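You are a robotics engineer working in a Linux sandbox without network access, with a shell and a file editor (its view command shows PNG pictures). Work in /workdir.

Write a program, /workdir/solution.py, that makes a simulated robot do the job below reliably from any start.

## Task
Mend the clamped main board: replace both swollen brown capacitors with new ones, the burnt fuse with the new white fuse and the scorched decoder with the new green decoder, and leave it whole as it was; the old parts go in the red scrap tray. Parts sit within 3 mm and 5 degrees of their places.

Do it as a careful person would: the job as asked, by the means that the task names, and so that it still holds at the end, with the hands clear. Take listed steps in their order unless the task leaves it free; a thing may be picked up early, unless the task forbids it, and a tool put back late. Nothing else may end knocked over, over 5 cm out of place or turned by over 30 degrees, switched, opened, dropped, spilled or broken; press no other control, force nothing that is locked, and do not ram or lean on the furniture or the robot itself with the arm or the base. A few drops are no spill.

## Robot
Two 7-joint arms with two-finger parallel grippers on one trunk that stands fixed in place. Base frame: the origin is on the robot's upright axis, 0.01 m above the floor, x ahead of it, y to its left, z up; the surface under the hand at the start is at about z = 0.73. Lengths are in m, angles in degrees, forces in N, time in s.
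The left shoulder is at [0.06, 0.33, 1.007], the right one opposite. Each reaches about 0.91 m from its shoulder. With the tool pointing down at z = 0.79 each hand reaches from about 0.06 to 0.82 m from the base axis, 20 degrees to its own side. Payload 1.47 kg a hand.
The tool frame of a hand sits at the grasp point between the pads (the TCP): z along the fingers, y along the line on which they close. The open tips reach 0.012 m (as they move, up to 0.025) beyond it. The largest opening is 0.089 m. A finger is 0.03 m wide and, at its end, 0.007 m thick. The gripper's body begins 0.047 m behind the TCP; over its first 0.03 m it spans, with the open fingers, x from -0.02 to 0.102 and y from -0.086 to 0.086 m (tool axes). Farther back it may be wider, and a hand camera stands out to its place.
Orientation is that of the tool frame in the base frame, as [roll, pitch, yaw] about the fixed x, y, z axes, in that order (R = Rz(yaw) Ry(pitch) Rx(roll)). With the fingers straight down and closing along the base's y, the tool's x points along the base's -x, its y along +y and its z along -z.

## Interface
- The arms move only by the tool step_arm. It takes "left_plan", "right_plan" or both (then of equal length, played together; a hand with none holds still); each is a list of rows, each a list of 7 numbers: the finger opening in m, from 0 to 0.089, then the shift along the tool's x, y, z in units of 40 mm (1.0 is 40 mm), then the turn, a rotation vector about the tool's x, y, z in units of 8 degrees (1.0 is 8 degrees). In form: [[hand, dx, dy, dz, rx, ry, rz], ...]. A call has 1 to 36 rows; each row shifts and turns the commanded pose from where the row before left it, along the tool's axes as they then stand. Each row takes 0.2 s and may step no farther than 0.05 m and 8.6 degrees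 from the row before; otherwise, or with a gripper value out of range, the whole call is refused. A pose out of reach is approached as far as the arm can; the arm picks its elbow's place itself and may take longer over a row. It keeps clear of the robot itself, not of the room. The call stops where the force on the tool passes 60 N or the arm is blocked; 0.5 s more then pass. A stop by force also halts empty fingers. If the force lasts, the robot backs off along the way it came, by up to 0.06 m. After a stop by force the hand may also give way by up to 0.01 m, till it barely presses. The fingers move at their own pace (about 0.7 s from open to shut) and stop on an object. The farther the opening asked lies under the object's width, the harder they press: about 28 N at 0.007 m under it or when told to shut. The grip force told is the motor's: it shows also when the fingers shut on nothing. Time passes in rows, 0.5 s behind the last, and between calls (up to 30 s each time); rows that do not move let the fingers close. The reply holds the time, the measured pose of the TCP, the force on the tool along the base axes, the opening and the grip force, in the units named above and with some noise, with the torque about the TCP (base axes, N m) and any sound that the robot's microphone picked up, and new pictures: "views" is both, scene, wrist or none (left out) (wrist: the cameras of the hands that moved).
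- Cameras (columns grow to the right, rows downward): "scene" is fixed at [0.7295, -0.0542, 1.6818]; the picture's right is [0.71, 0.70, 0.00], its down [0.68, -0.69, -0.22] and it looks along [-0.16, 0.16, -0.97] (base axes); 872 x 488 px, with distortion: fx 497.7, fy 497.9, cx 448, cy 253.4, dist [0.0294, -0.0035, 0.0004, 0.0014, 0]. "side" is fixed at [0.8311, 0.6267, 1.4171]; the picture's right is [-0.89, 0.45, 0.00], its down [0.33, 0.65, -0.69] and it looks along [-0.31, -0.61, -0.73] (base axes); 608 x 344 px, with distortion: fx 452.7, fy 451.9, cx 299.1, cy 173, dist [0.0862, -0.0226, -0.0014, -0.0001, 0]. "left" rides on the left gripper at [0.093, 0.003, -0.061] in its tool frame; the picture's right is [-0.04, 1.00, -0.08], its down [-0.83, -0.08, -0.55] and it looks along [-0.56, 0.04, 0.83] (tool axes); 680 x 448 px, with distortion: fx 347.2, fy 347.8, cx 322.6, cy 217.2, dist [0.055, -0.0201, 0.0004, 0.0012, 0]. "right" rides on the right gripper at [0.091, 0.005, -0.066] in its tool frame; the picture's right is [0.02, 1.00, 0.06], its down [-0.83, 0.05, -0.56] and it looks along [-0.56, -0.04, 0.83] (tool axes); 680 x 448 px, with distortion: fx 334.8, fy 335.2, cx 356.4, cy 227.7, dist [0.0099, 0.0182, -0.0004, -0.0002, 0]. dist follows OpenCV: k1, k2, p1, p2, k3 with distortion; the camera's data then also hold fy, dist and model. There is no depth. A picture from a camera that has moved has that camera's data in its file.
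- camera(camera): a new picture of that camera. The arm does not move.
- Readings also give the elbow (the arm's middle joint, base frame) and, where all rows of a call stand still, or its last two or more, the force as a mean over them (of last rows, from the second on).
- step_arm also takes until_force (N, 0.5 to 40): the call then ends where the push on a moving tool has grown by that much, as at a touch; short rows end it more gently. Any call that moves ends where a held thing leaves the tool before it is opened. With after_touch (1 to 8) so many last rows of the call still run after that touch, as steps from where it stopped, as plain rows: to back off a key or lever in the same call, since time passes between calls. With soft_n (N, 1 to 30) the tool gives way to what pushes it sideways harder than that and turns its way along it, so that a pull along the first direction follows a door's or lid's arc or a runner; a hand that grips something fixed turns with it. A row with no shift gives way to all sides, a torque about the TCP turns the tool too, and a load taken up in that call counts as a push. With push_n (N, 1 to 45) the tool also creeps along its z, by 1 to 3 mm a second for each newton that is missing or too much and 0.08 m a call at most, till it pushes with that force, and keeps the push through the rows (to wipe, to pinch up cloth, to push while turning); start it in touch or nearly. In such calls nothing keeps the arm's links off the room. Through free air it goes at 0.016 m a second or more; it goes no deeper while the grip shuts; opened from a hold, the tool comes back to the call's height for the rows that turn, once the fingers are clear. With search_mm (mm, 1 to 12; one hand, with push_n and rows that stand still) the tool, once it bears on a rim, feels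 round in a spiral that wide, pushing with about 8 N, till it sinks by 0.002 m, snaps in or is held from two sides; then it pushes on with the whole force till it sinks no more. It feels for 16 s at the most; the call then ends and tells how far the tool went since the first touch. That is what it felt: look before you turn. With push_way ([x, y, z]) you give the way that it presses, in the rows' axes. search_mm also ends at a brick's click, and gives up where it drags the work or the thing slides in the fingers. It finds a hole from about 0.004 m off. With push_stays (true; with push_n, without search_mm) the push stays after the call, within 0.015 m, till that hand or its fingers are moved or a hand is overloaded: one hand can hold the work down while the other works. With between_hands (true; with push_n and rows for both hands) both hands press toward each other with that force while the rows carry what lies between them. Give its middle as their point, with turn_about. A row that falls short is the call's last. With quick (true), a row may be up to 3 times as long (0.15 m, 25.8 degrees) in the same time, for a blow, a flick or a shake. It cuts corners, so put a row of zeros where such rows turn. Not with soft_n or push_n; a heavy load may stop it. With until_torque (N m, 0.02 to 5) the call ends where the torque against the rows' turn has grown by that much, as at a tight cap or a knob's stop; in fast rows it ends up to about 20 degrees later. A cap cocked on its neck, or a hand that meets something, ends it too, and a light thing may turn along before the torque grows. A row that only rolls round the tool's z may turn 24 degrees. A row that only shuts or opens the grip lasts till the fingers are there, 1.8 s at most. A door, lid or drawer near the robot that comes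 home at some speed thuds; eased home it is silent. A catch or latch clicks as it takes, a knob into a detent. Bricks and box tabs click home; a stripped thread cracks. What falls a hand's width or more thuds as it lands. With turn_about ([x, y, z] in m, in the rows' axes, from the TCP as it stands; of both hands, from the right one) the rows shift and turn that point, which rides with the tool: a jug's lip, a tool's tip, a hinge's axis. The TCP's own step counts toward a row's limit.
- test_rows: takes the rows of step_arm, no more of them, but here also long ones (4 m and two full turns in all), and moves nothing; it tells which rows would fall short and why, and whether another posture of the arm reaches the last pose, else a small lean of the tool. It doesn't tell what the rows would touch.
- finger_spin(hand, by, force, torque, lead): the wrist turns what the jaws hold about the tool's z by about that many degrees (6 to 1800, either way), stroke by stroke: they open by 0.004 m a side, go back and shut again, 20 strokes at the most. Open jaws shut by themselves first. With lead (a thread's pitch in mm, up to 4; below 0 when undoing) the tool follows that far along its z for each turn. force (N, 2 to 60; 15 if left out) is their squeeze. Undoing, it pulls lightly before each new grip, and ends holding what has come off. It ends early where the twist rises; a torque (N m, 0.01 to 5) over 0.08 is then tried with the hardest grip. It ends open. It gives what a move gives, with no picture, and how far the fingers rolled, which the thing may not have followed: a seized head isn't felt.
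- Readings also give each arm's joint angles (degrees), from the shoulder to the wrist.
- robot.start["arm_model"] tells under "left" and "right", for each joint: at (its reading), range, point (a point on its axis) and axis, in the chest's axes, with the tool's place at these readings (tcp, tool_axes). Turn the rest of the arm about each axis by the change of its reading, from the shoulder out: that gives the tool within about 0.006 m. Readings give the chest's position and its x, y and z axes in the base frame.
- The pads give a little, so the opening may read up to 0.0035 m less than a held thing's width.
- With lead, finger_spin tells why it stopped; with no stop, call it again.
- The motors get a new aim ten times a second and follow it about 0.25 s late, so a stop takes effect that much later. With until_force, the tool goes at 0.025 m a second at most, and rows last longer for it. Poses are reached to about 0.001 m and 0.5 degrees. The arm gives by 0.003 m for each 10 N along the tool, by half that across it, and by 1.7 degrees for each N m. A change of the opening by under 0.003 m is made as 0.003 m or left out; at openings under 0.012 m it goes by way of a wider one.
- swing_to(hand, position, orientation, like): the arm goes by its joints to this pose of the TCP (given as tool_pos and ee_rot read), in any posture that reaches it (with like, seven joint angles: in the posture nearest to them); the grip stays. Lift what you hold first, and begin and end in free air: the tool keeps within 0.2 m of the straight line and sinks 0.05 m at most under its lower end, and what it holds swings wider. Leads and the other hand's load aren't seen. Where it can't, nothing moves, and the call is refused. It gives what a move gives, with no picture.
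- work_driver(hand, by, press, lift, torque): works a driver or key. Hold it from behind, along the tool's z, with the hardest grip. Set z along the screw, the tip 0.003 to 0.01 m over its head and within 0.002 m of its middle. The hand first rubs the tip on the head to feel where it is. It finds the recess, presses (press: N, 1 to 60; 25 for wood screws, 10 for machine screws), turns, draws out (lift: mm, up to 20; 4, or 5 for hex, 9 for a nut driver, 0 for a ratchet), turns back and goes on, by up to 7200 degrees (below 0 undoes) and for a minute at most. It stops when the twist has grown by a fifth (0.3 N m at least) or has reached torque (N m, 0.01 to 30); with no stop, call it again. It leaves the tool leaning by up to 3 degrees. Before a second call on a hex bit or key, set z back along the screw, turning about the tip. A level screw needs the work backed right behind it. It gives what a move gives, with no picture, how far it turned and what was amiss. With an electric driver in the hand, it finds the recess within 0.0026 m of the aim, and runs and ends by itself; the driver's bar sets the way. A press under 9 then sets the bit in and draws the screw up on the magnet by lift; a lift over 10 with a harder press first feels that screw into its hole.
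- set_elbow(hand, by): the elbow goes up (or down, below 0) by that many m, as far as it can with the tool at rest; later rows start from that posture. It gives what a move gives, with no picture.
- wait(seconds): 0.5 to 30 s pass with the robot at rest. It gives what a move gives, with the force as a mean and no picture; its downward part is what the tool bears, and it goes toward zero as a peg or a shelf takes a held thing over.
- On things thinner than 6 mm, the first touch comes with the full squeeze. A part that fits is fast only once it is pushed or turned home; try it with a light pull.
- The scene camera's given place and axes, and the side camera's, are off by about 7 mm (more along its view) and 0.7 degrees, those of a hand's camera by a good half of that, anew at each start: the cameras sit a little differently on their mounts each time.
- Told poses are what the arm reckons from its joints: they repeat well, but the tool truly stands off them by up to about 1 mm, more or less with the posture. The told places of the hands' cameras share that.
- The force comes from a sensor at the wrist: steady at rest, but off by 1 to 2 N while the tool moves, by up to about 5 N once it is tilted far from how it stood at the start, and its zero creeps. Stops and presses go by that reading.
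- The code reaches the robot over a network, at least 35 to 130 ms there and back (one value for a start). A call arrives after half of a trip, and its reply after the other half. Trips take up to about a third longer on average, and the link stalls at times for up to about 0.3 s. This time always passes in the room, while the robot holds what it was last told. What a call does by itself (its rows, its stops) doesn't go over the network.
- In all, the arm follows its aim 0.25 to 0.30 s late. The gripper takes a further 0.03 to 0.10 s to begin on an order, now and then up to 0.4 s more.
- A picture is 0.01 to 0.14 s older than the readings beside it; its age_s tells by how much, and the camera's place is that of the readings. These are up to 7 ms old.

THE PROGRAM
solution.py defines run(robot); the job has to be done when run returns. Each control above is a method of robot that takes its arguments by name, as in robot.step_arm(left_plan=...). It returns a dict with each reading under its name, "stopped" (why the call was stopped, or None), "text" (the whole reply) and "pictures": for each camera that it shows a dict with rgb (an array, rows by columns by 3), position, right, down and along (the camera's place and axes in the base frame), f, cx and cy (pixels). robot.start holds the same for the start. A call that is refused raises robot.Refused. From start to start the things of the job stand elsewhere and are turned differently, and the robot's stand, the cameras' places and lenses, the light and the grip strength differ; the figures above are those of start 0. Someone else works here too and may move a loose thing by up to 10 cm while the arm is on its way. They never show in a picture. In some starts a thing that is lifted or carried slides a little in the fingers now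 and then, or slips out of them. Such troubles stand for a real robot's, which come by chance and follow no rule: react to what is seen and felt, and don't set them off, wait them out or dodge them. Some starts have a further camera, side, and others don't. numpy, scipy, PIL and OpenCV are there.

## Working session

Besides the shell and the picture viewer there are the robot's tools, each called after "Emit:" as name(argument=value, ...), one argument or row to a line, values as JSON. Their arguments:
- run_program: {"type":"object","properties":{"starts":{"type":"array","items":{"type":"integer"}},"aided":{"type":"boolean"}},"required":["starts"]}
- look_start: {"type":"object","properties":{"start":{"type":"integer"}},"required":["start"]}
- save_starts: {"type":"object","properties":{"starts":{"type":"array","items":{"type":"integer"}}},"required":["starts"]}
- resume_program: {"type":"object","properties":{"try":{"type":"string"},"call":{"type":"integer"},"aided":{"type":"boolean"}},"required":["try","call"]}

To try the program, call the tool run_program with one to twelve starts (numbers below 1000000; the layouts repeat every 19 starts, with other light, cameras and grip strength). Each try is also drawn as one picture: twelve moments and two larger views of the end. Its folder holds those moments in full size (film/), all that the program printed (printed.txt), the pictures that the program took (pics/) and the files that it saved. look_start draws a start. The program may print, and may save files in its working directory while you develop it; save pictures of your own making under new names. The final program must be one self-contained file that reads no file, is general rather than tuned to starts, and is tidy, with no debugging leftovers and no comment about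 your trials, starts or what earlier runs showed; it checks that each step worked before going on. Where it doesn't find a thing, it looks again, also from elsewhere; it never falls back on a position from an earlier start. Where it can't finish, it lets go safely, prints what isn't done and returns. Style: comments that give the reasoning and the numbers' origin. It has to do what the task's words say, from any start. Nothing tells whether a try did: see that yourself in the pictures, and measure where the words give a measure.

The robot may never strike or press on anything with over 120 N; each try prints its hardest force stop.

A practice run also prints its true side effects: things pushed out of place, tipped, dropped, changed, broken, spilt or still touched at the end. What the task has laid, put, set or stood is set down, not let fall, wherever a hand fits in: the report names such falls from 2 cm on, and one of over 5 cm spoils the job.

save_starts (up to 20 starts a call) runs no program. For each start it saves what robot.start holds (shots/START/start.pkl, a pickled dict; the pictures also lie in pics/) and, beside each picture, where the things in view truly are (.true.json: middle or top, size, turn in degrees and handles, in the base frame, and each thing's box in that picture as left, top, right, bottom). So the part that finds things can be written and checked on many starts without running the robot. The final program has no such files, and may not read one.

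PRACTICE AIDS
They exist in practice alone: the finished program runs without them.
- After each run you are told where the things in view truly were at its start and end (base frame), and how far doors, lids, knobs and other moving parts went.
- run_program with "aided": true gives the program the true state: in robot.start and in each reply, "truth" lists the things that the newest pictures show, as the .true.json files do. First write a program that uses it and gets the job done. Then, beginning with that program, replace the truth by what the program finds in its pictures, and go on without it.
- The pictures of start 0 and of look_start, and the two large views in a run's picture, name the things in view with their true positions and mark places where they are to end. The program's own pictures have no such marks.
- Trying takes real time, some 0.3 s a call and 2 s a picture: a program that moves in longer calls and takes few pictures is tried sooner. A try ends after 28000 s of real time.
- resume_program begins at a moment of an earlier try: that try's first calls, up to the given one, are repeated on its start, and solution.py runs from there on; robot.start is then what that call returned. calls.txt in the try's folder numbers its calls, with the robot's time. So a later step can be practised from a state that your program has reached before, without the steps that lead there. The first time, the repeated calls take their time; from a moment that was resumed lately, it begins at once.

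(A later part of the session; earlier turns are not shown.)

```bash
cd /workdir && wc -l src/*.py && cat build.sh && cat src/d_job.py
```

```text
   180 src/a_geometry.py
   319 src/b1_vision.py
   287 src/b2_parts.py
   195 src/b3_bench.py
   265 src/c_arm.py
   925 src/d_job.py
  2171 total
cd /workdir; if [ "$1" = final ]; then cat src/*.py > solution.py; else cat src/*.py dev/log.py > solution.py; echo "DROP=${1:-0}; MAXFAIL=18 if DROP else 10" >> solution.py; fi; python -c "import ast;ast.parse(open('solution.py').read())"; python -m pyflakes solution.py 2>/dev/null | head


# ---------------------------------------------------------------- moving about and looking

HOVER = 0.045       # clears the tallest parts on the board, which stand 37 mm high
ROOM = 0.02         # what a travelling arm keeps free round itself
DETOURS = ((0, 0), (0.03, 0.02), (0, 0.07), (0.06, 0.04), (0.02, 0.14), (0.1, 0.08), (0.16, 0.14))     # up, aside
PLAY = 0.014        # open fingers leave 7 mm on each side of a part


class OutOfSight(Failed):
    """No hand gets its camera over a place."""


class Workplace:
    """The two arms over the bench: getting about, and finding where things are."""

    def __init__(self, robot):
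        self.robot, self.bench, self.heard = robot, Bench(), set()
        self.arms = [Arm(robot, name, self.heard) for name in ("left", "right")]
        self.stock = None       # a picture from before the present step, and the board's pose in it
        self.blocked = []       # poses that a hand could not get to, because its fingers met something

    def other(self, arm):
        return self.arms[arm is self.arms[0]]

    def nearest(self, point):
        return min(self.arms, key=lambda arm: np.linalg.norm(point - arm.shoulder))

    def load_boxes(self, arm):
        return [arm.load.box(arm.at @ arm.held, self.bench.k)] if arm.load else []

    def skin(self, arm):
        """Points on a hand and on what it holds, in the tool's frame."""
        load = [arm.load.box(arm.held, self.bench.k).surface(0.008)] if arm.load else []
        return np.vstack([hand_skin(round(arm.width, 3)), *load])

    def park(self, arm):
        """Out of the cameras' way and the other arm's: in front of its shoulder, a hand's length up."""
        place = pose(pointing_down(0), (0.35, arm.side * 0.38, 0.97))
        if apart(arm.aim, place)[0] > 0.01:
            self.travel(arm, place, alone=False)

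    def room(self, arm, postures):
        """How far an arm in these postures stays from the things on the bench, and from the other arm."""
        other, skin = self.other(arm), self.skin(arm)
        tools, bones = zip(*map(arm.bones, postures))
        skin, bones = np.vstack([apply(t, skin) for t in tools]), np.vstack(bones)
        low = skin[skin[:, 2] < self.bench.level(0) + 0.06]
        near = skin[np.linalg.norm(skin - apply(other.at, -0.1 * Z), axis=1) < 0.25]
        hand, links = hand_boxes(other.at, other.width) + self.load_boxes(other), other.bones(other.joints)[1]
        return np.array([min(box.distance(low).min(initial=1) for box in self.bench.obstacles()),
                         min(*(box.distance(near).min(initial=1) for box in hand),
                             *(box.distance(bones).min() - arm.RADIUS for box in hand),
                             cdist(skin, links).min() - arm.RADIUS, cdist(bones, links).min() - 2 * arm.RADIUS)])

    def lack(self, arm, postures, wanted=ROOM):
        """By how much an arm in these postures has less room than is wanted."""
        return np.maximum(wanted - self.room(arm, postures), 0).sum()

    def exits(self, arm, t, joints):
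        """The ways from a pose into free air, as (length, lack of room, poses, last posture). Each
        rises, fully or just off the work, and then goes on upward and to the arm's own side."""
        lift = max(0, self.bench.level(0) + HOVER + ROOM - apply(t, self.skin(arm))[:, 2].min())
        home = unit((arm.shoulder + 0.3 * X - t[:3, 3]) * [1, 1, 0])
        wanted = np.minimum(self.room(arm, [joints]) - 2 * MM, ROOM)
        for first, (higher, aside) in itertools.product(sorted({lift, min(lift, 0.012)}, reverse=True), DETOURS):
            poses = [shift(first * Z) @ t, shift((lift + higher) * Z + aside * home) @ t]
            corner, last = (arm.solve(target, joints) for target in poses)
            if corner is not None and last is not None and min(corner[3], last[3]) > 35:      # elbow not straight
                yield higher + aside, self.lack(arm, [(joints + corner) / 2, *np.linspace(corner, last, 4)], wanted), poses, last

    def travel(self, arm, target, alone=True):
        """Go to a pose in free air: up, across by the joints, and down, by the shortest way that has
        room; a millimetre of room is worth 5 cm of way. Unless both hands work together, the other parks."""
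        if alone:
            self.park(self.other(arm))
        here, there, joints = arm.solve(arm.aim, arm.joints), arm.solve(target, arm.joints), arm.posture(target)
        if joints is None:
            raise Failed("a place is out of the %s arm's reach" % arm.name)
        if here is None:
            here = arm.joints
        distance, angle = apart(arm.aim, target)
        if distance < 0.15 and angle < 25 and arm.at_ease(there) and not self.lack(arm, np.linspace(here, there, 6), 4 * MM):
            arm.move(target)
            return
        ups = [*self.exits(arm, arm.aim, here), (0.5, 0, [arm.aim], here)]       # a stretched arm cannot rise
        downs = [*self.exits(arm, target, joints), (0.5, 0, [target], joints)]
        ways = sorted(((a[0] + b[0] + 50 * (a[1] + b[1]), a, b) for a in ups for b in downs), key=lambda way: way[0])
        best = (50 * 1.5 * ROOM, None, None)
        for cost, up, down in ways[:60]:
            if cost < best[0]:
                cost += 50 * self.lack(arm, np.linspace(up[3], down[3], 12)[1:-1])
                best = min(best, (cost, up, down), key=lambda way: way[0])
        _, up, down = best
        if up is None:
            raise NoWay("no way was found for the %s arm" % arm.name)
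        if apart(arm.aim, up[2][-1])[0] > 4 * MM:
            arm.move(*up[2])
        arm.swing(down[2][-1], down[3])
        if apart(arm.aim, target)[0] > 0.1 * MM:
            arm.move(down[2][0], target)

    def look(self, arm=None):
        """A picture from a hand's camera, or from the scene camera. The former also tells where the
        hand has come to rest since its last readings."""
        name = arm.name if arm else "scene"
        picture = self.robot.camera(camera=name)["pictures"][name]
        if arm:
            arm.at = View(picture).t @ inverse(arm.eye)
        hands = [box for a in self.arms for box in hand_boxes(a.at, a.width)[:-2 if a is arm else None]]
        return View(picture, hands, arm.eye_correction if arm else np.zeros(6))

    def look_at(self, arm, point, distance, yaw=0, tilt=34):
        """A picture with the point a little above its middle, clear of the fingers. At a tilt of 34
        degrees the camera looks straight down; what is too far or near for that is viewed at a slant."""
        boxes = self.bench.obstacles()
        for slant, share, farther in itertools.product((0, -10, 10, -20, 20, -30, 30), (1, 0.7, 0.4, 0), (1, 1.2)):
            attitude = pointing_down(heading(point - arm.shoulder) + yaw * share, tilt + slant)
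            target = placed(attitude, apply(arm.eye, np.array([0, -0.15, 1]) * distance * farther), point)
            if hand_clear(target, arm.width, boxes, 0.045 if arm.load else 0.02) and arm.reaches(target):
                self.travel(arm, target)
                return self.look(arm)
        raise OutOfSight("a place could not be viewed")

    def watch(self, arm, point):
        """Post the other hand so that its camera sees a point below this hand from the side, where
        this hand's own camera cannot tell near from high. If it cannot get there, one camera has to do."""
        watcher, options = self.other(arm), []
        boxes = self.bench.obstacles() + hand_boxes(arm.at, arm.width)
        busy = boxes + [box for z in (-0.02, 0.03) for box in hand_boxes(shift(z * Z) @ arm.at, arm.width + PLAY)]
        sides = unit([0.75 * Z + side * arm.at[:3, 1] for side in (-1, 1)])       # just under the hand's links
        for yaw, tilt, roll, aside, distance in itertools.product(range(-90, 91, 30), (-15, 10, 35, 60), (0, 25, -25, 45, -45),
                                                                  (0, 0.45, -0.45), (0.17, 0.2, 0.24)):
            attitude = pointing_down(heading(point - watcher.shoulder) + yaw, tilt, roll)
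            t = placed(attitude, apply(watcher.eye, unit([aside, -0.25, 1]) * distance), point)
            eye = apply(t, watcher.eye[:3, 3])
            askew = np.arccos((sides @ unit(eye - point)).max())
            options.append((2 * askew + watcher.strain(t) + 8 * distance + abs(roll) / 200, t, eye))
        posts = (t for _, t, eye in sorted(options, key=lambda option: option[0])
                 if not any(box.widened(4 * MM).between(eye, point) for box in boxes if box.distance(point) > 6 * MM)
                 and hand_clear(t, watcher.width, busy, ROOM) and watcher.reaches(t)
                 and self.room(watcher, [watcher.posture(t)])[1] > 2 * ROOM)
        for t in itertools.islice(posts, 0, 15, 3):
            with suppress(Failed):
                self.travel(watcher, t, alone=False)
                return

    def spot_board(self, view, middle, half):
        """Take the board's rough place from the biggest green rectangle in a view, if there is one.
        The grey cover and the brown capacitors tell its ends apart."""
        bench = self.bench
        points = grid(shift([*middle[:2], bench.level(0)]), half, half, 0.004)
        rgb, seen = view.ground(points)
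        score, t = best_rectangles(ramp(green(rgb), 0.3, 0.6) * seen, points, np.ptp(bench.PLATE, axis=0)[:2] * bench.k,
                                   angles=range(0, 180, 3))[0]
        if score < 0.4:
            return False
        tops = np.vstack([grid(shift(seat.place + seat.old.size[2] / 2 * Z), *seat.old.size[:2] / 2, 0.003).reshape(-1, 3)
                          for seat in (*bench.capacitors, bench.cover)]) * bench.k
        if bench.board_print is None:
            bench.board = min((t, t @ turn(Z, 180)), key=lambda t: green(view.colours(view.project(apply(t, tops)))).mean())
        else:
            bench.board = min((t, t @ turn(Z, 180)), key=lambda t: apart(t, bench.board)[1])
        return True

    def find_board(self, arm):
        """Find the board roughly and give a picture of it from above."""
        ahead = np.array([0.6, 0, self.bench.level(0)])      # the middle of what both arms reach
        for first_look in (self.look, lambda: self.look_at(arm, ahead, 0.38)):
            if self.spot_board(first_look(), ahead, 0.4):
                view = self.look_at(arm, self.bench.board[:3, 3], 0.27)
                if self.spot_board(view, self.bench.board[:3, 3], 0.2):
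                    return view
        raise Failed("the main board was not found")

    def calibrate(self, arm):
        """Find how the camera truly sits on a hand, together with the board's pose and scale: the
        hand's own fingers and the board's outline must fit in pictures from all sides."""
        bench, shots = self.bench, []
        for distance, yaw, tilt, opening in ((0.21, -80, 34, 0.02), (0.2, -30, 5, 0.05), (0.21, 0, 55, OPEN),
                                             (0.2, 30, 10, 0.02), (0.21, 80, 34, OPEN)):
            arm.set_grip(opening)
            shots.append((self.look_at(arm, bench.board[:3, 3], distance, yaw, tilt), arm.at, arm.width))
        correction = np.zeros(6)

        def corrected(view, place):
            return lambda x: view.t @ inverse(view.t @ nudge(correction + x[:6])) @ place(x)

        def board(x):
            return bench.board @ nudge([*x[6:9], 0, 0, x[9]])

        fingers = [Finger(view, width, side, corrected(view, lambda x, at=at: at))
                   for view, at, width in shots for side in (-1, 1)]
        plates = [Outline(view, bench.PLATE, green, corrected(view, lambda x: scaled(board(x), bench.k + x[10])))
                  for view, _, _ in shots]
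        correction = fit(fingers, (4, 4, 6, 0.3, 0.3, 0.3), (24, 12, 6, 3, 2))[0]
        x, support = fit(plates, (*[0.001] * 6, 10, 10, 10, 3, 0.04), (40, 30, 20, 12, 6, 3, 2))
        if support < 0.4:
            raise Failed("the %s camera's pictures of the board do not agree" % arm.name)
        bench.board, bench.k = board(x), bench.k + x[10]
        x = fit(fingers + plates, (4, 4, 6, 0.5, 0.5, 0.5, 3, 3, 3, 1, 0.02), (6, 3, 2, 2))[0]
        arm.eye_correction, bench.board, bench.k = correction + x[:6], board(x), bench.k + x[10]
        for view, _, _ in shots:
            view.t = view.t @ nudge(arm.eye_correction)
        return [(view, scaled(bench.board, bench.k)) for view, _, _ in shots]

    def overview(self, arm, x=0.07, y=0.18):
        """A wide picture of the bench, so far beyond the board and to this arm's side of it."""
        middle = self.bench.board[:3, 3] + [x, y * arm.side, 0]
        return self.look_at(arm, middle, 0.36, -heading(middle - arm.shoulder), 40)

    def find_tray(self, views):
        bench = self.bench
        points = grid(shift([*bench.board[:2, 3], bench.level(bench.MAT_TOP)]), 0.3, 0.5, 0.004)
        rgb, seen = map(np.array, zip(*(view.ground(points) for view in views)))
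        size = bench.TRAY * bench.k if bench.tray is None else bench.tray_size
        score, t = best_rectangles((red(rgb) * seen).sum(0) / np.maximum(seen.sum(0), 1), points, 2 * size[:2],
                                   angles=range(0, 180, 5))[0]
        solid = Box(pose(), size * [-1, -1, 0], size).corners()
        x, support = fit([Outline(view, solid, red, lambda x: t @ nudge(x) @ np.diag([1 + x[6], 1 + x[7], 1, 1]), 0.3)
                          for view in views], (8, 8, 0.5, 0.1, 0.1, 5, 0.05, 0.05), (15, 8, 4, 3))
        if score < 0.3 or support < 0.35:
            raise Failed("the scrap tray was not found")
        bench.tray, bench.tray_size = t @ nudge(x), size * [1 + x[6], 1 + x[7], 1]

    def look_at_tray(self):
        """Bring the tray's pose up to date. Gives a level map of its floor, and where that is free."""
        bench = self.bench
        for distance in (0.26, 0.36):
            view = self.look_at(self.nearest(bench.tray[:3, 3]), bench.tray[:3, 3], distance)
            with suppress(Failed):
                self.find_tray([view])
                points = grid(bench.tray @ shift(3 * MM * Z), *bench.tray_size[:2] - 6 * MM, 0.003)
                rgb, seen = view.ground(points)
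                return points, ndimage.binary_closing(np.pad(resembles(rgb, rgb[seen]) & seen, 2, "edge"))[2:-2, 2:-2]
        raise Failed("the scrap tray was not found again")

    def look_at_table(self, arm, sideways=0.05):
        """Gives a level map of the table in front of the mat, where both arms reach easily, and where it is free."""
< truncated lines 250-635 >
... if choice:
                    break
            else:
                break
            table = self.look_at_table(choice[0])
            self.pick_up(kind, t, *choice)
            self.set_aside(choice[0], table, lambda t: kind.flatness(t) < 0.98 or ready(t, 0.6))
            t = self.find(kind)
        self.bench.loose.append((kind, t))
        raise Failed("the %s cannot be gripped where it lies" % kind.name)

    def fetch_new(self, seat):
        """Pick up the part for a seat, in a grip from which it can be fitted, and give that arm."""
        bench, kind = self.bench, seat.new
        fitters = {arm: list(itertools.islice(self.seat_grips(arm, seat), 4)) for arm in self.arms}
        if not any(fitters.values()):
            raise Failed("no hand can get at the seat of the %s" % kind.name)

        def ready(t, most_strain=2.0):
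            if kind.flatness(t) < 0.7:
                return None
            if kind is COVER:
                options = [(arm, grip.on(t)) for arm in self.arms for grip in fitters[arm]]
            else:
                options = [(arm, grip) for arm in self.arms for grip in kind.ready_grips(t, bench.k)
                           if fitters[self.other(arm) if kind.prongs else arm]]
            for arm, grip in options:
                fitter = self.other(arm) if kind.prongs else arm
                grip.cost += fitters[fitter][0].cost + fitter.strain(bench.seated(seat) @ fitters[fitter][0].t)
            return self.choose_grip((arm, grip) for arm, grip in options if arm.strain(grip.t) < most_strain)

        arm = self.fetch(kind, self.find(kind), ready)
        return self.hand_over(arm, seat) if kind.prongs else arm

    def measure_held(self, arm, views, slack, keyed=True, also=()):
        """Find how a part sits in a hand; the pads leave it free mainly in their plane. Edges are
        sought near by only, for the socket below has stronger ones; while the fit is poor, other
        guesses are tried. The first view is the hand's own, and the other arm's may disagree by the
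        slack in mm. Gives the part's pose as each view has it, or None."""
        kind, k, fits = arm.load, self.bench.k, []
        slides = [moved(arm.held, (x, 0, z, 0, pivot, 0)) for x, z, pivot in SLIDES]
        guesses = (arm.held, *(inverse(arm.at) @ t for t in also), *slides)
        for held, first_reaches in itertools.product(guesses, ((5, 4), (12, 8, 5))):
            places = [lambda x, other=other: shift(x[6:] * MM * other) @ arm.at @ moved(held, x) for other in (0, 1)]
            outlines = [outline for view, place in zip(views, places)
                        for outline in kind.outlines(view, place, k) + keyed * kind.marks(view, place, arm.at @ held, k)]
            x, support = fit(outlines, (2, 0.3, 2, 2, 4, 1.5, slack, slack, slack), (*first_reaches, 3, 2, 2))
            distance, angle = apart(arm.held, moved(held, x))       # the farther it must have slid, the less likely
            doubt = sum(kind.doubt(view, place(x), k) for view, place in zip(views, places))
            fits.append((support - doubt - min(0.015 * distance / MM + 0.008 * angle, 0.15), [place(x) for place in places]))
            if fits[-1][0] > 0.87:
                break
        support, poses = max(fits, key=lambda found: found[0])
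        if support < 0.4:
            return None
        arm.held = inverse(arm.at) @ poses[0]
        return poses

    def measure_offered(self, giver, views):
        """Find how the part sits in the hand that offers it, and which way round. The taker's view,
        if there is one yet, shows its top, which leaves only quarter turns to choose from. Gives the
        pose as the taker sees it."""
        kind, k, top_seen = giver.load, self.bench.k, len(views) > 1
        poses = self.measure_held(giver, views, 1, top_seen)
        if poses is None:
            raise Failed("the %s does not sit in the fingers as it should" % kind.name)
        rolled = kind.roll(views[1], poses[1], k) if top_seen else pose()
        sightings = [(view, t @ rolled) for view, t in zip(views, poses)]
        turned = rolled @ key_turn(kind, sightings, k, 90 if top_seen else 10)
        giver.held = giver.held @ turned
        return poses[-1] @ turned

    def meeting_pose(self, giver):
        """Where a hand offers a part: low over the bare table, leaning so that the hands form a V."""
        return pose(pointing_down(90 * giver.side, -45), (0.43, 0, self.bench.level(0) + 0.09))

    def hand_over(self, giver, seat):
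        """The other hand takes the part by its top, in a grip that suits the seat."""
        taker, kind = self.other(giver), giver.load
        self.travel(giver, self.meeting_pose(giver))
        part = self.measure_offered(giver, [self.look(giver)])
        boxes = [box.widened(MM) for box in hand_boxes(giver.at, giver.width)]

        def deepest(grip):
            """The grip, drawn back as far as the giver's fingers make necessary, or None."""
            drawn_back = (grip.on(part @ shift(back * MM * Z)) for back in range(6))
            return next((grip for grip in drawn_back if grip.clear(boxes, PLAY)), None)

        def before(grip):
            return part @ shift(0.05 * Z) @ grip.t

        def best_grip():
            for grip in self.seat_grips(taker, seat):
                if (deepest(grip) and taker.reaches(before(grip))
                        and taker.at_ease(taker.solve(deepest(grip).t, taker.posture(before(grip))))):
                    return grip
            raise Failed("the %s cannot be handed over as it is held" % kind.name)

        grip = best_grip()
        taker.set_grip(grip.width + PLAY)
        self.travel(taker, before(grip), alone=False)
        part = self.measure_offered(giver, [self.look(giver), self.look(taker)])
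        grip = best_grip()
        if apart(taker.aim, before(grip))[1] > 20:      # the part is rolled otherwise than it first seemed
            self.travel(taker, before(grip), alone=False)
        grip = deepest(grip)
        taker.move(shift(0.02 * part[:3, 2]) @ grip.t)
        try:
            if taker.approach(shift(2 * MM * part[:3, 2]) @ grip.t):
                raise Failed("the fingers bumped into the %s" % kind.name)
            taker.settle(taker.aim)         # pads that close off its middle would cant it
            taker.move(grip.t)
            taker.close_on(kind, part, grip.width)
            giver.set_grip(OPEN)
        finally:
            taker.move(taker.aim @ shift(-0.05 * Z))
        return taker

    def sight(self, arm, seat):
        """Measure the held part against the board in both hands' cameras. Each picture shows both,
        so the errors of the arms and cameras drop out, and a slide in the fingers is noticed. The
        seat may also have set the part upright."""
        views = [self.look(arm), self.look(self.other(arm))]
        for count in (2, 1):
            if self.register(seat, *views[:count]):
                t, seated = arm.at @ arm.held, self.bench.seated(seat)
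                upright = [frame(Z, t[:3, 1], seated[:3, 3] + height * MM * Z) for height in (3, 7)]
                poses = self.measure_held(arm, views[:count], 0.1, also=upright * int(t[2, 3] < seated[2, 3] + 9 * MM))
                if poses:
                    arm.held = arm.held @ arm.load.roll(views[0], poses[0], self.bench.k)
                return

    def set_in(self, arm, seat):
        """Bring the held part down into its seat and press, until it snaps home or starts to slide in
        the fingers. The mouths guide it from 1.2 mm off. If it has not entered, it is lifted, measured
        anew and tried again."""
        bench, kind = self.bench, seat.new
        places = [shift(seat.place * bench.k) @ turn(Z, yaw) for yaw in ((0, 180) if kind is FUSE else (0,))]
        foot, entry = kind.solid[:, 2].min() * bench.k * Z, kind.entry * bench.k * MM

        def hand(place):
            return bench.board @ place @ inverse(arm.held)

        def offset():
            return inverse(bench.board @ place) @ arm.at @ arm.held

        def entered():
            off = offset()
            return off[2, 3] < entry and np.linalg.norm(apply(off, foot)[:2]) < 1.3 * MM and apart(off, pose())[1] < 8

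        place = min(places, key=lambda place: arm.strain(hand(place)) - 9 * arm.reaches(hand(place)))
        self.park(self.other(arm))
        self.hover(arm, seat, place @ inverse(arm.held))
        arm.settle(shift(0.015 * Z) @ hand(place))
        self.other(arm).set_grip(OPEN)
        self.watch(arm, apply(arm.at @ arm.held, foot))
        for _ in range(3):
            self.sight(arm, seat)
            arm.settle(shift(0.01 * Z) @ hand(place))
            self.heard.clear()
            if arm.touch(-0.013 * Z):
                arm.push_in(hand(place)[:3, 3], arm.PLAIN_FORCE - 2, MM, entry)
                if "snap" in self.heard:
                    return
                self.sight(arm, seat)
                if entered():
                    if kind.prongs:     # it snaps home only upright
                        arm.move(shift(offset()[2, 3] * Z) @ hand(place), loaded=True)
                    return
            arm.move_by(0.013 * Z, step=0.004)
        raise Failed("the %s did not go in" % kind.name)

    def press_home(self, arm, seat):
        """Press on the top of a part that stands in its seat, with the shut fingers: flat, or if the
        hand leans, with their lower corner."""
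        bench, kind = self.bench, seat.new
        tilt = 10 * round(np.degrees(np.arcsin(arm.aim[2, 0])) / 10)
        top = placed(pointing_down(heading(arm.aim[:3, 0]), tilt), lowest_point(0, tilt),
                     apply(bench.seated(seat), kind.size[2] * bench.k / 2 * Z))
        arm.set_grip(0)
        arm.settle(shift(0.011 * Z) @ top)
        if not arm.touch(-0.015 * Z):
            seat.holds = None
            raise Slipped(kind, top)
        arm.push_in(top[:3, 3], 44, 4 * MM)       # a push fit takes up to 42 N
        arm.move(shift(0.03 * Z) @ top, step=0.012)

    def fit_new(self, seat):
        """Put the new part into a seat. One that stands in it but would not snap home is taken out again."""
        if seat.holds or seat.tried and self.found_in(seat, seat.new):
            arm = self.nearest(self.bench.seated(seat)[:3, 3])
            self.pull_out(arm, seat)
        else:
            arm = self.fetch_new(seat)
        self.heard.clear()
        seat.tried = True
        try:
            self.set_in(arm, seat)
        except Failed as trouble:
            in_mouth = isinstance(trouble, Slipped) and apart(trouble.t, self.bench.seated(seat))[0] < 0.012
            if not in_mouth and "snap" not in self.heard:
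                raise
        seat.holds = seat.new
        arm.set_grip(arm.width + PLAY)
        arm.move_by(0.03 * Z, step=0.012)
        if "snap" not in self.heard:
            self.press_home(arm, seat)
        if "snap" not in self.heard:
            raise Failed("the %s did not snap home" % seat.new.name)

    def remove(self, seat):
        """Take the old part out of a seat, or up from where it has fallen, and lay it in the tray.
        Room for a part is always sought before it is taken, so that it can be carried low and straight."""
        bench, kind = self.bench, seat.old
        arm = self.nearest(bench.tray[:3, 3])
        try:
            t = None if seat.holds or self.found_in(seat, kind) else self.find(kind)
        except Failed:
            t, seat.holds = None, kind      # it is nowhere else, so the fingers try its seat
        floor = self.look_at_tray()
        if seat.holds:
            arm = self.nearest(bench.seated(seat)[:3, 3]) if seat.tight else arm
            self.pull_out(arm, seat)
        elif bench.in_tray(t[:3, 3]):
            return
        else:
            self.fetch(kind, t, lambda t, *_: self.choose_grip((arm, grip) for grip in kind.any_grips(t, bench.k)))
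        t = self.put_down(arm, *floor)
        self.look_at_tray()
        if not bench.in_tray(t[:3, 3]):
            raise Failed("the %s has missed the tray" % kind.name)
        self.take_note(kind, t[:3, 3], 0.012)

    def uncover(self, seat):
        """Take the cover off and stand it on the table. One that has fallen is picked up and stood there, too."""
        if seat.holds or self.found_in(seat, COVER):
            arm = self.nearest(self.bench.seated(seat)[:3, 3])
            table = self.look_at_table(arm, 0.17)
            self.pull_out(arm, seat)
        else:
            table = self.look_at_table(self.arms[1], 0)
            arm = self.fetch_new(seat)
        self.set_aside(arm, table)

    def let_go(self):
        """Take the hands out of the work, lay down what they hold, and park them."""
        bench = self.bench
        for arm in sorted(self.arms, key=lambda arm: not arm.load):
            with suppress(Failed):
                if arm.at[2, 3] < bench.level(0) + 0.06:
                    arm.move_by(0.02 * Z, step=0.005, loaded=True)
                    arm.aim = arm.at
        for arm in sorted(self.arms, key=lambda arm: bool(arm.load)) * 2:
            with suppress(Failed):
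                if arm.load:
                    self.set_aside(arm, self.look_at_table(arm))
                self.park(arm)

    def attempt(self, step, *arguments):
        """Try a step up to five times, clearing up after each mishap. True if it worked."""
        for _ in range(5):
            try:
                step(*arguments)
                return True
            except (Failed, ValueError, np.linalg.LinAlgError) as trouble:       # the last two: nothing in a picture
                print("Trouble:", trouble)
                self.let_go()
        return False

    def mend(self):
        """Do the steps in the task's order, each only if those it rests on are done. Gives what is not done."""
        if not self.attempt(self.survey):
            return ["everything: the bench could not be made out"]
        bench, undone = self.bench, []

        def do(step, seat, what, possible=True):
            if not (possible and self.attempt(self.take_stock) and self.attempt(step, seat)):
                undone.append(what)

        def replace(seats, possible=True):
            for seat in seats:
                do(self.remove, seat, "scrapping the " + seat.old.name, possible)
            for seat in seats:
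                do(self.fit_new, seat, "fitting the " + seat.new.name, not seat.holds)

        replace(bench.capacitors)
        replace([bench.fuse])
        do(self.uncover, bench.cover, "setting the shield cover aside")
        uncovered = not bench.cover.holds
        replace([bench.decoder], uncovered)
        if uncovered:
            do(self.fit_new, bench.cover, "putting the shield cover back")
        return undone


def run(robot):
    repair = Repair(robot)
    undone = repair.mend()
    repair.let_go()
    print("Not done: " + "; ".join(undone) if undone else "The board is mended.")
```

```bash
cd /workdir && cat src/c_arm.py
```

```text
# ---------------------------------------------------------------- the arms

class Slipped(Failed):
    """A part of this kind has got away at pose t."""

    def __init__(self, kind, t):
        super().__init__("the %s has slipped away" % kind.name)
        self.kind, self.t = kind, t


class NoWay(Failed):
    """The robot refused a move."""


class Arm:
    """One arm: its kinematics, its readings, its plain moves and its feeling for forces."""

    FLANGE = 0.097      # from the wrist's last bend to the flange
    RADIUS = 0.05       # of the links
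    PLAIN_FORCE = 27

    def __init__(self, robot, name, heard):
        self.robot, self.name = robot, name
        self.heard = heard                      # the sounds since they were last cleared; both arms share them
        self.side = 1 if name == "left" else -1
        model = robot.start["arm_model"][name]
        chest = pose(np.array(robot.start["chest axes"]).T, robot.start["chest position"])
        self.zero, self.limits = np.array(model["at"]), np.array(model["range"])
        self.pivots, self.axes = apply(chest, model["point"]), unit(np.array(model["axis"]) @ chest[:3, :3].T)
        self.tool = chest @ pose(np.array(model["tool_axes"]).T, model["tcp"])
        self.shoulder = self.pivots[0]
        self.load, self.held = None, None       # the kind of part in the hand, and its pose in the tool's frame
        self.level = None                       # the hand's attitude when it took the part
        self.read(robot.start)
        self.aim, self.grip, self.tare = self.at, min(self.width, OPEN), self.force
        self.eye = inverse(self.at) @ View(robot.start["pictures"][name]).t
        self.eye_correction = np.zeros(6)

    def read(self, reply):
        rotation = Rotation.from_euler("xyz", reply[self.name + "_ee_rot"], degrees=True).as_matrix()
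        self.at = pose(rotation, reply[self.name + "_tool_pos"])
        self.force = np.array(reply[self.name + "_force"])
        self.width = reply[self.name + "_grip_width"]
        self.joints = np.array(reply[self.name + "_joint angles"])
        self.heard.update(sound for sound in ("pop", "snap") if sound in str(reply.get("heard")))

    def forward(self, joints):
        """The tool's pose, and each joint's pivot and axis, at these joint angles."""
        t, pivots, axes = pose(), [], []
        for pivot, axis, angle in zip(self.pivots, self.axes, joints - self.zero):
            pivots.append(t[:3, :3] @ pivot + t[:3, 3])
            axes.append(t[:3, :3] @ axis)
            step = turn(axis, angle)
            step[:3, 3] = pivot - step[:3, :3] @ pivot
            t = t @ step
        return t @ self.tool, np.array(pivots), np.array(axes)

    def bones(self, joints):
        """The tool's pose, and points along the middle of the links from the elbow to the flange."""
        t, pivots, axes = self.forward(joints)
        corners = (pivots[2], pivots[3], pivots[4] - axes[4] * (axes[4] @ (pivots[4] - pivots[3])), pivots[4],
                   pivots[6] - self.FLANGE * t[:3, 2], pivots[6])
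        return t, np.vstack([np.linspace(a, b, n) for a, b, n in zip(corners, corners[1:], (2, 2, 9, 2, 3))])

    def solve(self, target, joints):
        """Joint angles for a pose by damped least squares, or None. Joint 3, which swivels the
        elbow, keeps its angle. A radian weighs as much as 0.3 m, about the hand's length."""
        joints = np.array(joints, float)
        for _ in range(25):
            t, pivots, axes = self.forward(joints)
            miss = np.r_[target[:3, 3] - t[:3, 3], 0.3 * t[:3, :3] @ np.radians(turn_between(t, target))]
            if np.linalg.norm(miss) < MM:
                joints[6] = (joints[6] + 180) % 360 - 180
                return joints
            jacobian = np.vstack([np.cross(axes, t[:3, 3] - pivots).T, 0.3 * axes.T])
            jacobian[:, 2] = 0
            step = np.degrees(jacobian.T @ np.linalg.solve(jacobian @ jacobian.T + 1e-4 * np.eye(6), miss))
            joints += step * min(1, 30 / np.abs(step[:6]).max())
            joints[:6] = np.clip(joints[:6], *self.limits[:6].T)
        return None

    def at_ease(self, joints):
        """Whether short moves are possible all round: every joint 15 degrees off its limits, and the
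        elbow neither straight (23 degrees) nor so folded that the hand nears the upper arm (165)."""
        return (joints is not None and 50 < joints[3] < 154
                and np.all((joints > self.limits[:, 0] + 15) & (joints < self.limits[:, 1] - 15)))

    def posture(self, target):
        """An easy posture for a pose, or None. The elbow is up, or swivelled a little if that keeps
        the forearm from rolling over, which would make a wide swing of the way there."""
        wrist = apply(target @ inverse(self.tool), self.pivots[6]) - self.FLANGE * target[:3, 2] - self.shoulder
        if not 0.22 < np.linalg.norm(wrist) < 0.72:     # upper arm 0.298 + forearm 0.351 + wrist offset 0.076
            return None
        for swivel, bend in itertools.product((0, 30, -30), (50, -50)):
            guess = [-self.side * (heading(wrist) + swivel), 30, self.side * swivel, 100, 0, bend, 0]
            joints = self.solve(target, guess)
            if self.at_ease(joints) and abs(joints[4]) < 100:
                return joints
        return None

    def reaches(self, target):
        return self.posture(target) is not None

    def strain(self, target):
        """A cost for a pose: 1 with the camera turned to the shoulder, at full stretch or folded up."""
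        wrist = apply(target, -0.28 * Z) - self.shoulder
        return (1 - unit(wrist[:2]) @ target[:2, 0]) / 2 + ramp(abs(np.linalg.norm(wrist) - 0.51), 0.09, 0.22)

    def rows(self, targets, step):
        """Rows along straight lines through the targets, within the limits of a row."""
        rows, last = [], self.aim
        for target in targets:
            way, spin = target[:3, 3] - last[:3, 3], turn_between(last, target)
            count = int(max(1, np.ceil(np.linalg.norm(way) / step - 1e-6), np.ceil(np.linalg.norm(spin) / 8)))
            for i in range(count):
                axes = blend(last, target, i / count)[:3, :3]
                rows.append([float(v) for v in (self.grip, *(way @ axes / count / 0.04), *(spin / count / 8))])
            last = target
        return rows

    def order(self, control, **arguments):
        """Make a call, take its readings, and give the reason why it was stopped, if it was."""
        try:
            reply = control(**arguments)
        except self.robot.Refused as refusal:
            raise NoWay("a move of the %s arm was refused (%s)" % (self.name, refusal))
        self.read(reply)
        stopped = reply["stopped"] or ""
        if self.load and (self.width < 2 * MM or "left the tool" in stopped):
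            lost, self.load, self.aim = self.load, None, self.at
            raise Slipped(lost, self.at @ self.held)
        return stopped

    def move(self, *targets, step=0.03, loaded=False, **options):
        """Go through the targets on straight lines. True if a touch (until_force) ended the move. One
        that is loaded, that is in touch, may fall short or be stopped: the next begins where it ended."""
        rows = self.rows(targets, step)
        for first in range(0, len(rows), 36):
            stopped = self.order(self.robot.step_arm, **{self.name + "_plan": rows[first:first + 36]}, **options)
            if stopped:
                break
        distance, angle = apart(self.at, targets[-1])
        short = not loaded and (distance > (8 + np.linalg.norm(self.force)) * MM or angle > 6)
        self.aim = self.at if stopped or short else targets[-1]
        touched = "as much as was asked" in stopped
        if (stopped or short) and not touched and not loaded:
            raise Failed("the %s arm did not get there (%s)" % (self.name, stopped or "out of reach"))
        return touched

    def move_by(self, way, **options):
        return self.move(shift(way) @ self.aim, **options)

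    def swing(self, target, joints, halvings=3):
        """Go to a pose by the joints. A swing that the robot refuses is made in halves, and a short
        piece that it still refuses on a straight line."""
        angles = Rotation.from_matrix(target[:3, :3]).as_euler("xyz", degrees=True)
        try:
            stopped = self.order(self.robot.swing_to, hand=self.name, position=target[:3, 3].tolist(),
                                 orientation=angles.tolist(), like=joints.tolist())
        except NoWay:
            if not halvings:
                self.move(target)
                return
            middle = (self.joints + joints) / 2
            self.swing(self.forward(middle)[0], middle, halvings - 1)
            self.swing(target, joints, halvings - 1)
            return
        self.aim = self.at if stopped else target
        if stopped:
            raise Failed("the %s arm was stopped (%s)" % (self.name, stopped))

    def settle(self, target):
        """Go to a pose exactly. Friction in the joints leaves a plain move a millimetre short; a
        shake that dies away frees them. What error is left is halved, lest it be overcorrected."""
        shake = (0, 1.6, 1.6, -1.2, -1.2, 0.9, 0.9, -0.6, -0.6, 0.3, 0.3, 0)
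        for _ in range(4):
            self.move(*[shift(np.full(3, off * MM)) @ target for off in shake], step=0.012)
            error = np.linalg.norm((self.at[:3, 3] - target[:3, 3]) * [1, 1, 0.4])
            if error < 0.5 * MM and apart(self.at, target)[1] < 0.7:
                return
            self.aim = blend(target, self.at, 0.5 if error < 2 * MM else 0.9)

        self.load, self.grip = None, float(min(opening, OPEN))
        self.move(self.aim)

    def close_on(self, kind, t, width):
        """Shut the fingers on a part at pose t. The pads may give by 3.5 mm."""
        opening, self.tare = self.grip, self.force
        self.set_grip(0)
        if abs(self.width - width) > 3.5 * MM:
            self.set_grip(opening)
            raise Failed("the %s hand missed the %s" % (self.name, kind.name))
        self.load, self.held, self.level = kind, inverse(self.at) @ t, self.at
        self.held[1, 3] = 0      # the pads centre it

    def approach(self, target):
        """Go to a pose on a way that should be free; True if something is met after all."""
        self.tare = self.force
        return self.move(target, until_force=4)

    def touch(self, way):
        """Feel along a way at 10 mm/s; True if something is met. 3 N is just above the error of
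        the force while the tool moves."""
        self.tare = self.force
        return self.move_by(way, step=2 * MM, until_force=3)

    def pressure(self):
        return self.force[2] - self.tare[2]

    def give(self):
        """How far the tool yields to a force: 0.7 mm/N, and as the arm turns about its shoulder,
        0.4 mm/N more at right angles to it."""
        out = unit((self.at[:3, 3] - self.shoulder) * [1, 1, 0])
        return (0.7 * np.eye(3) + 0.4 * (np.outer(out, Z) + np.outer(Z, out))) * MM

    def bear(self, force):
        """In touch, press down with that force (or pull, below 0) and not sideways."""
        self.move_by(0.9 * self.give() @ (self.force - self.tare - force * Z), loaded=True)

    def press(self, force):
        """Bear down harder. From 27 N on the tool lags so far behind a plain move that the arm soon
        counts as blocked, so there the robot's own push does it, along the way that the arm has given."""
        if force < self.PLAIN_FORCE:
            self.bear(force)
            return
        lag, before = self.aim[:3, 3] - self.at[:3, 3], max(self.pressure(), 10)
        stopped = self.order(self.robot.step_arm, **{self.name + "_plan": self.rows([self.aim] * 8, 1)},
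                             push_n=float(np.clip(-force * unit(lag)[2], 1, 45)),
                             push_way=(unit(lag) @ self.aim[:3, :3]).tolist())
        self.aim = self.at if stopped else shift(lag * self.pressure() / before) @ self.at

    def push_in(self, home, most, sink, catches_above=1.0):
        """In touch, press down by 2 N more at a time, until there is a snap, the force is at its most or
        the tool has sunk so far under its home. It is steered to stay over that place, lest it push
        the part over, but yields to what guides the part. Only half of the arm's sideways give is
        allowed for, as the part may give instead. While it may be caught on a rim, it is wiggled."""
        for step in range(26):
            height = self.at[2, 3] - home[2]
            if "snap" in self.heard or self.pressure() > most or height < -sink:
                break
            if self.pressure() > self.PLAIN_FORCE - 2:
                self.press(self.pressure() + 6)
                continue
            steer = 0.7 * (home - self.at[:3, 3]) + 0.25 * MM * (self.force - self.tare) - 1.1 * self.give() @ Z
            self.move_by([*steer[:2], -1.6 * MM], loaded=True)
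            if step % 5 == 1 and height > catches_above:
                self.wiggle()
        self.relax()

    def relax(self):
        """Take the force off, as far as it can be felt."""
        for _ in range(4):
            self.bear(0)
            if np.linalg.norm(self.force - self.tare) < 2.5:
                break
        self.aim = self.at

    def wiggle(self):
        """In touch, circle twice by a millimetre, so that friction lets prongs slide into their slots."""
        circle = [shift(apply(turn(Z, angle), MM * X)) @ self.aim for angle in range(0, 720, 60)]
        self.move(*circle, self.aim, loaded=True)
```

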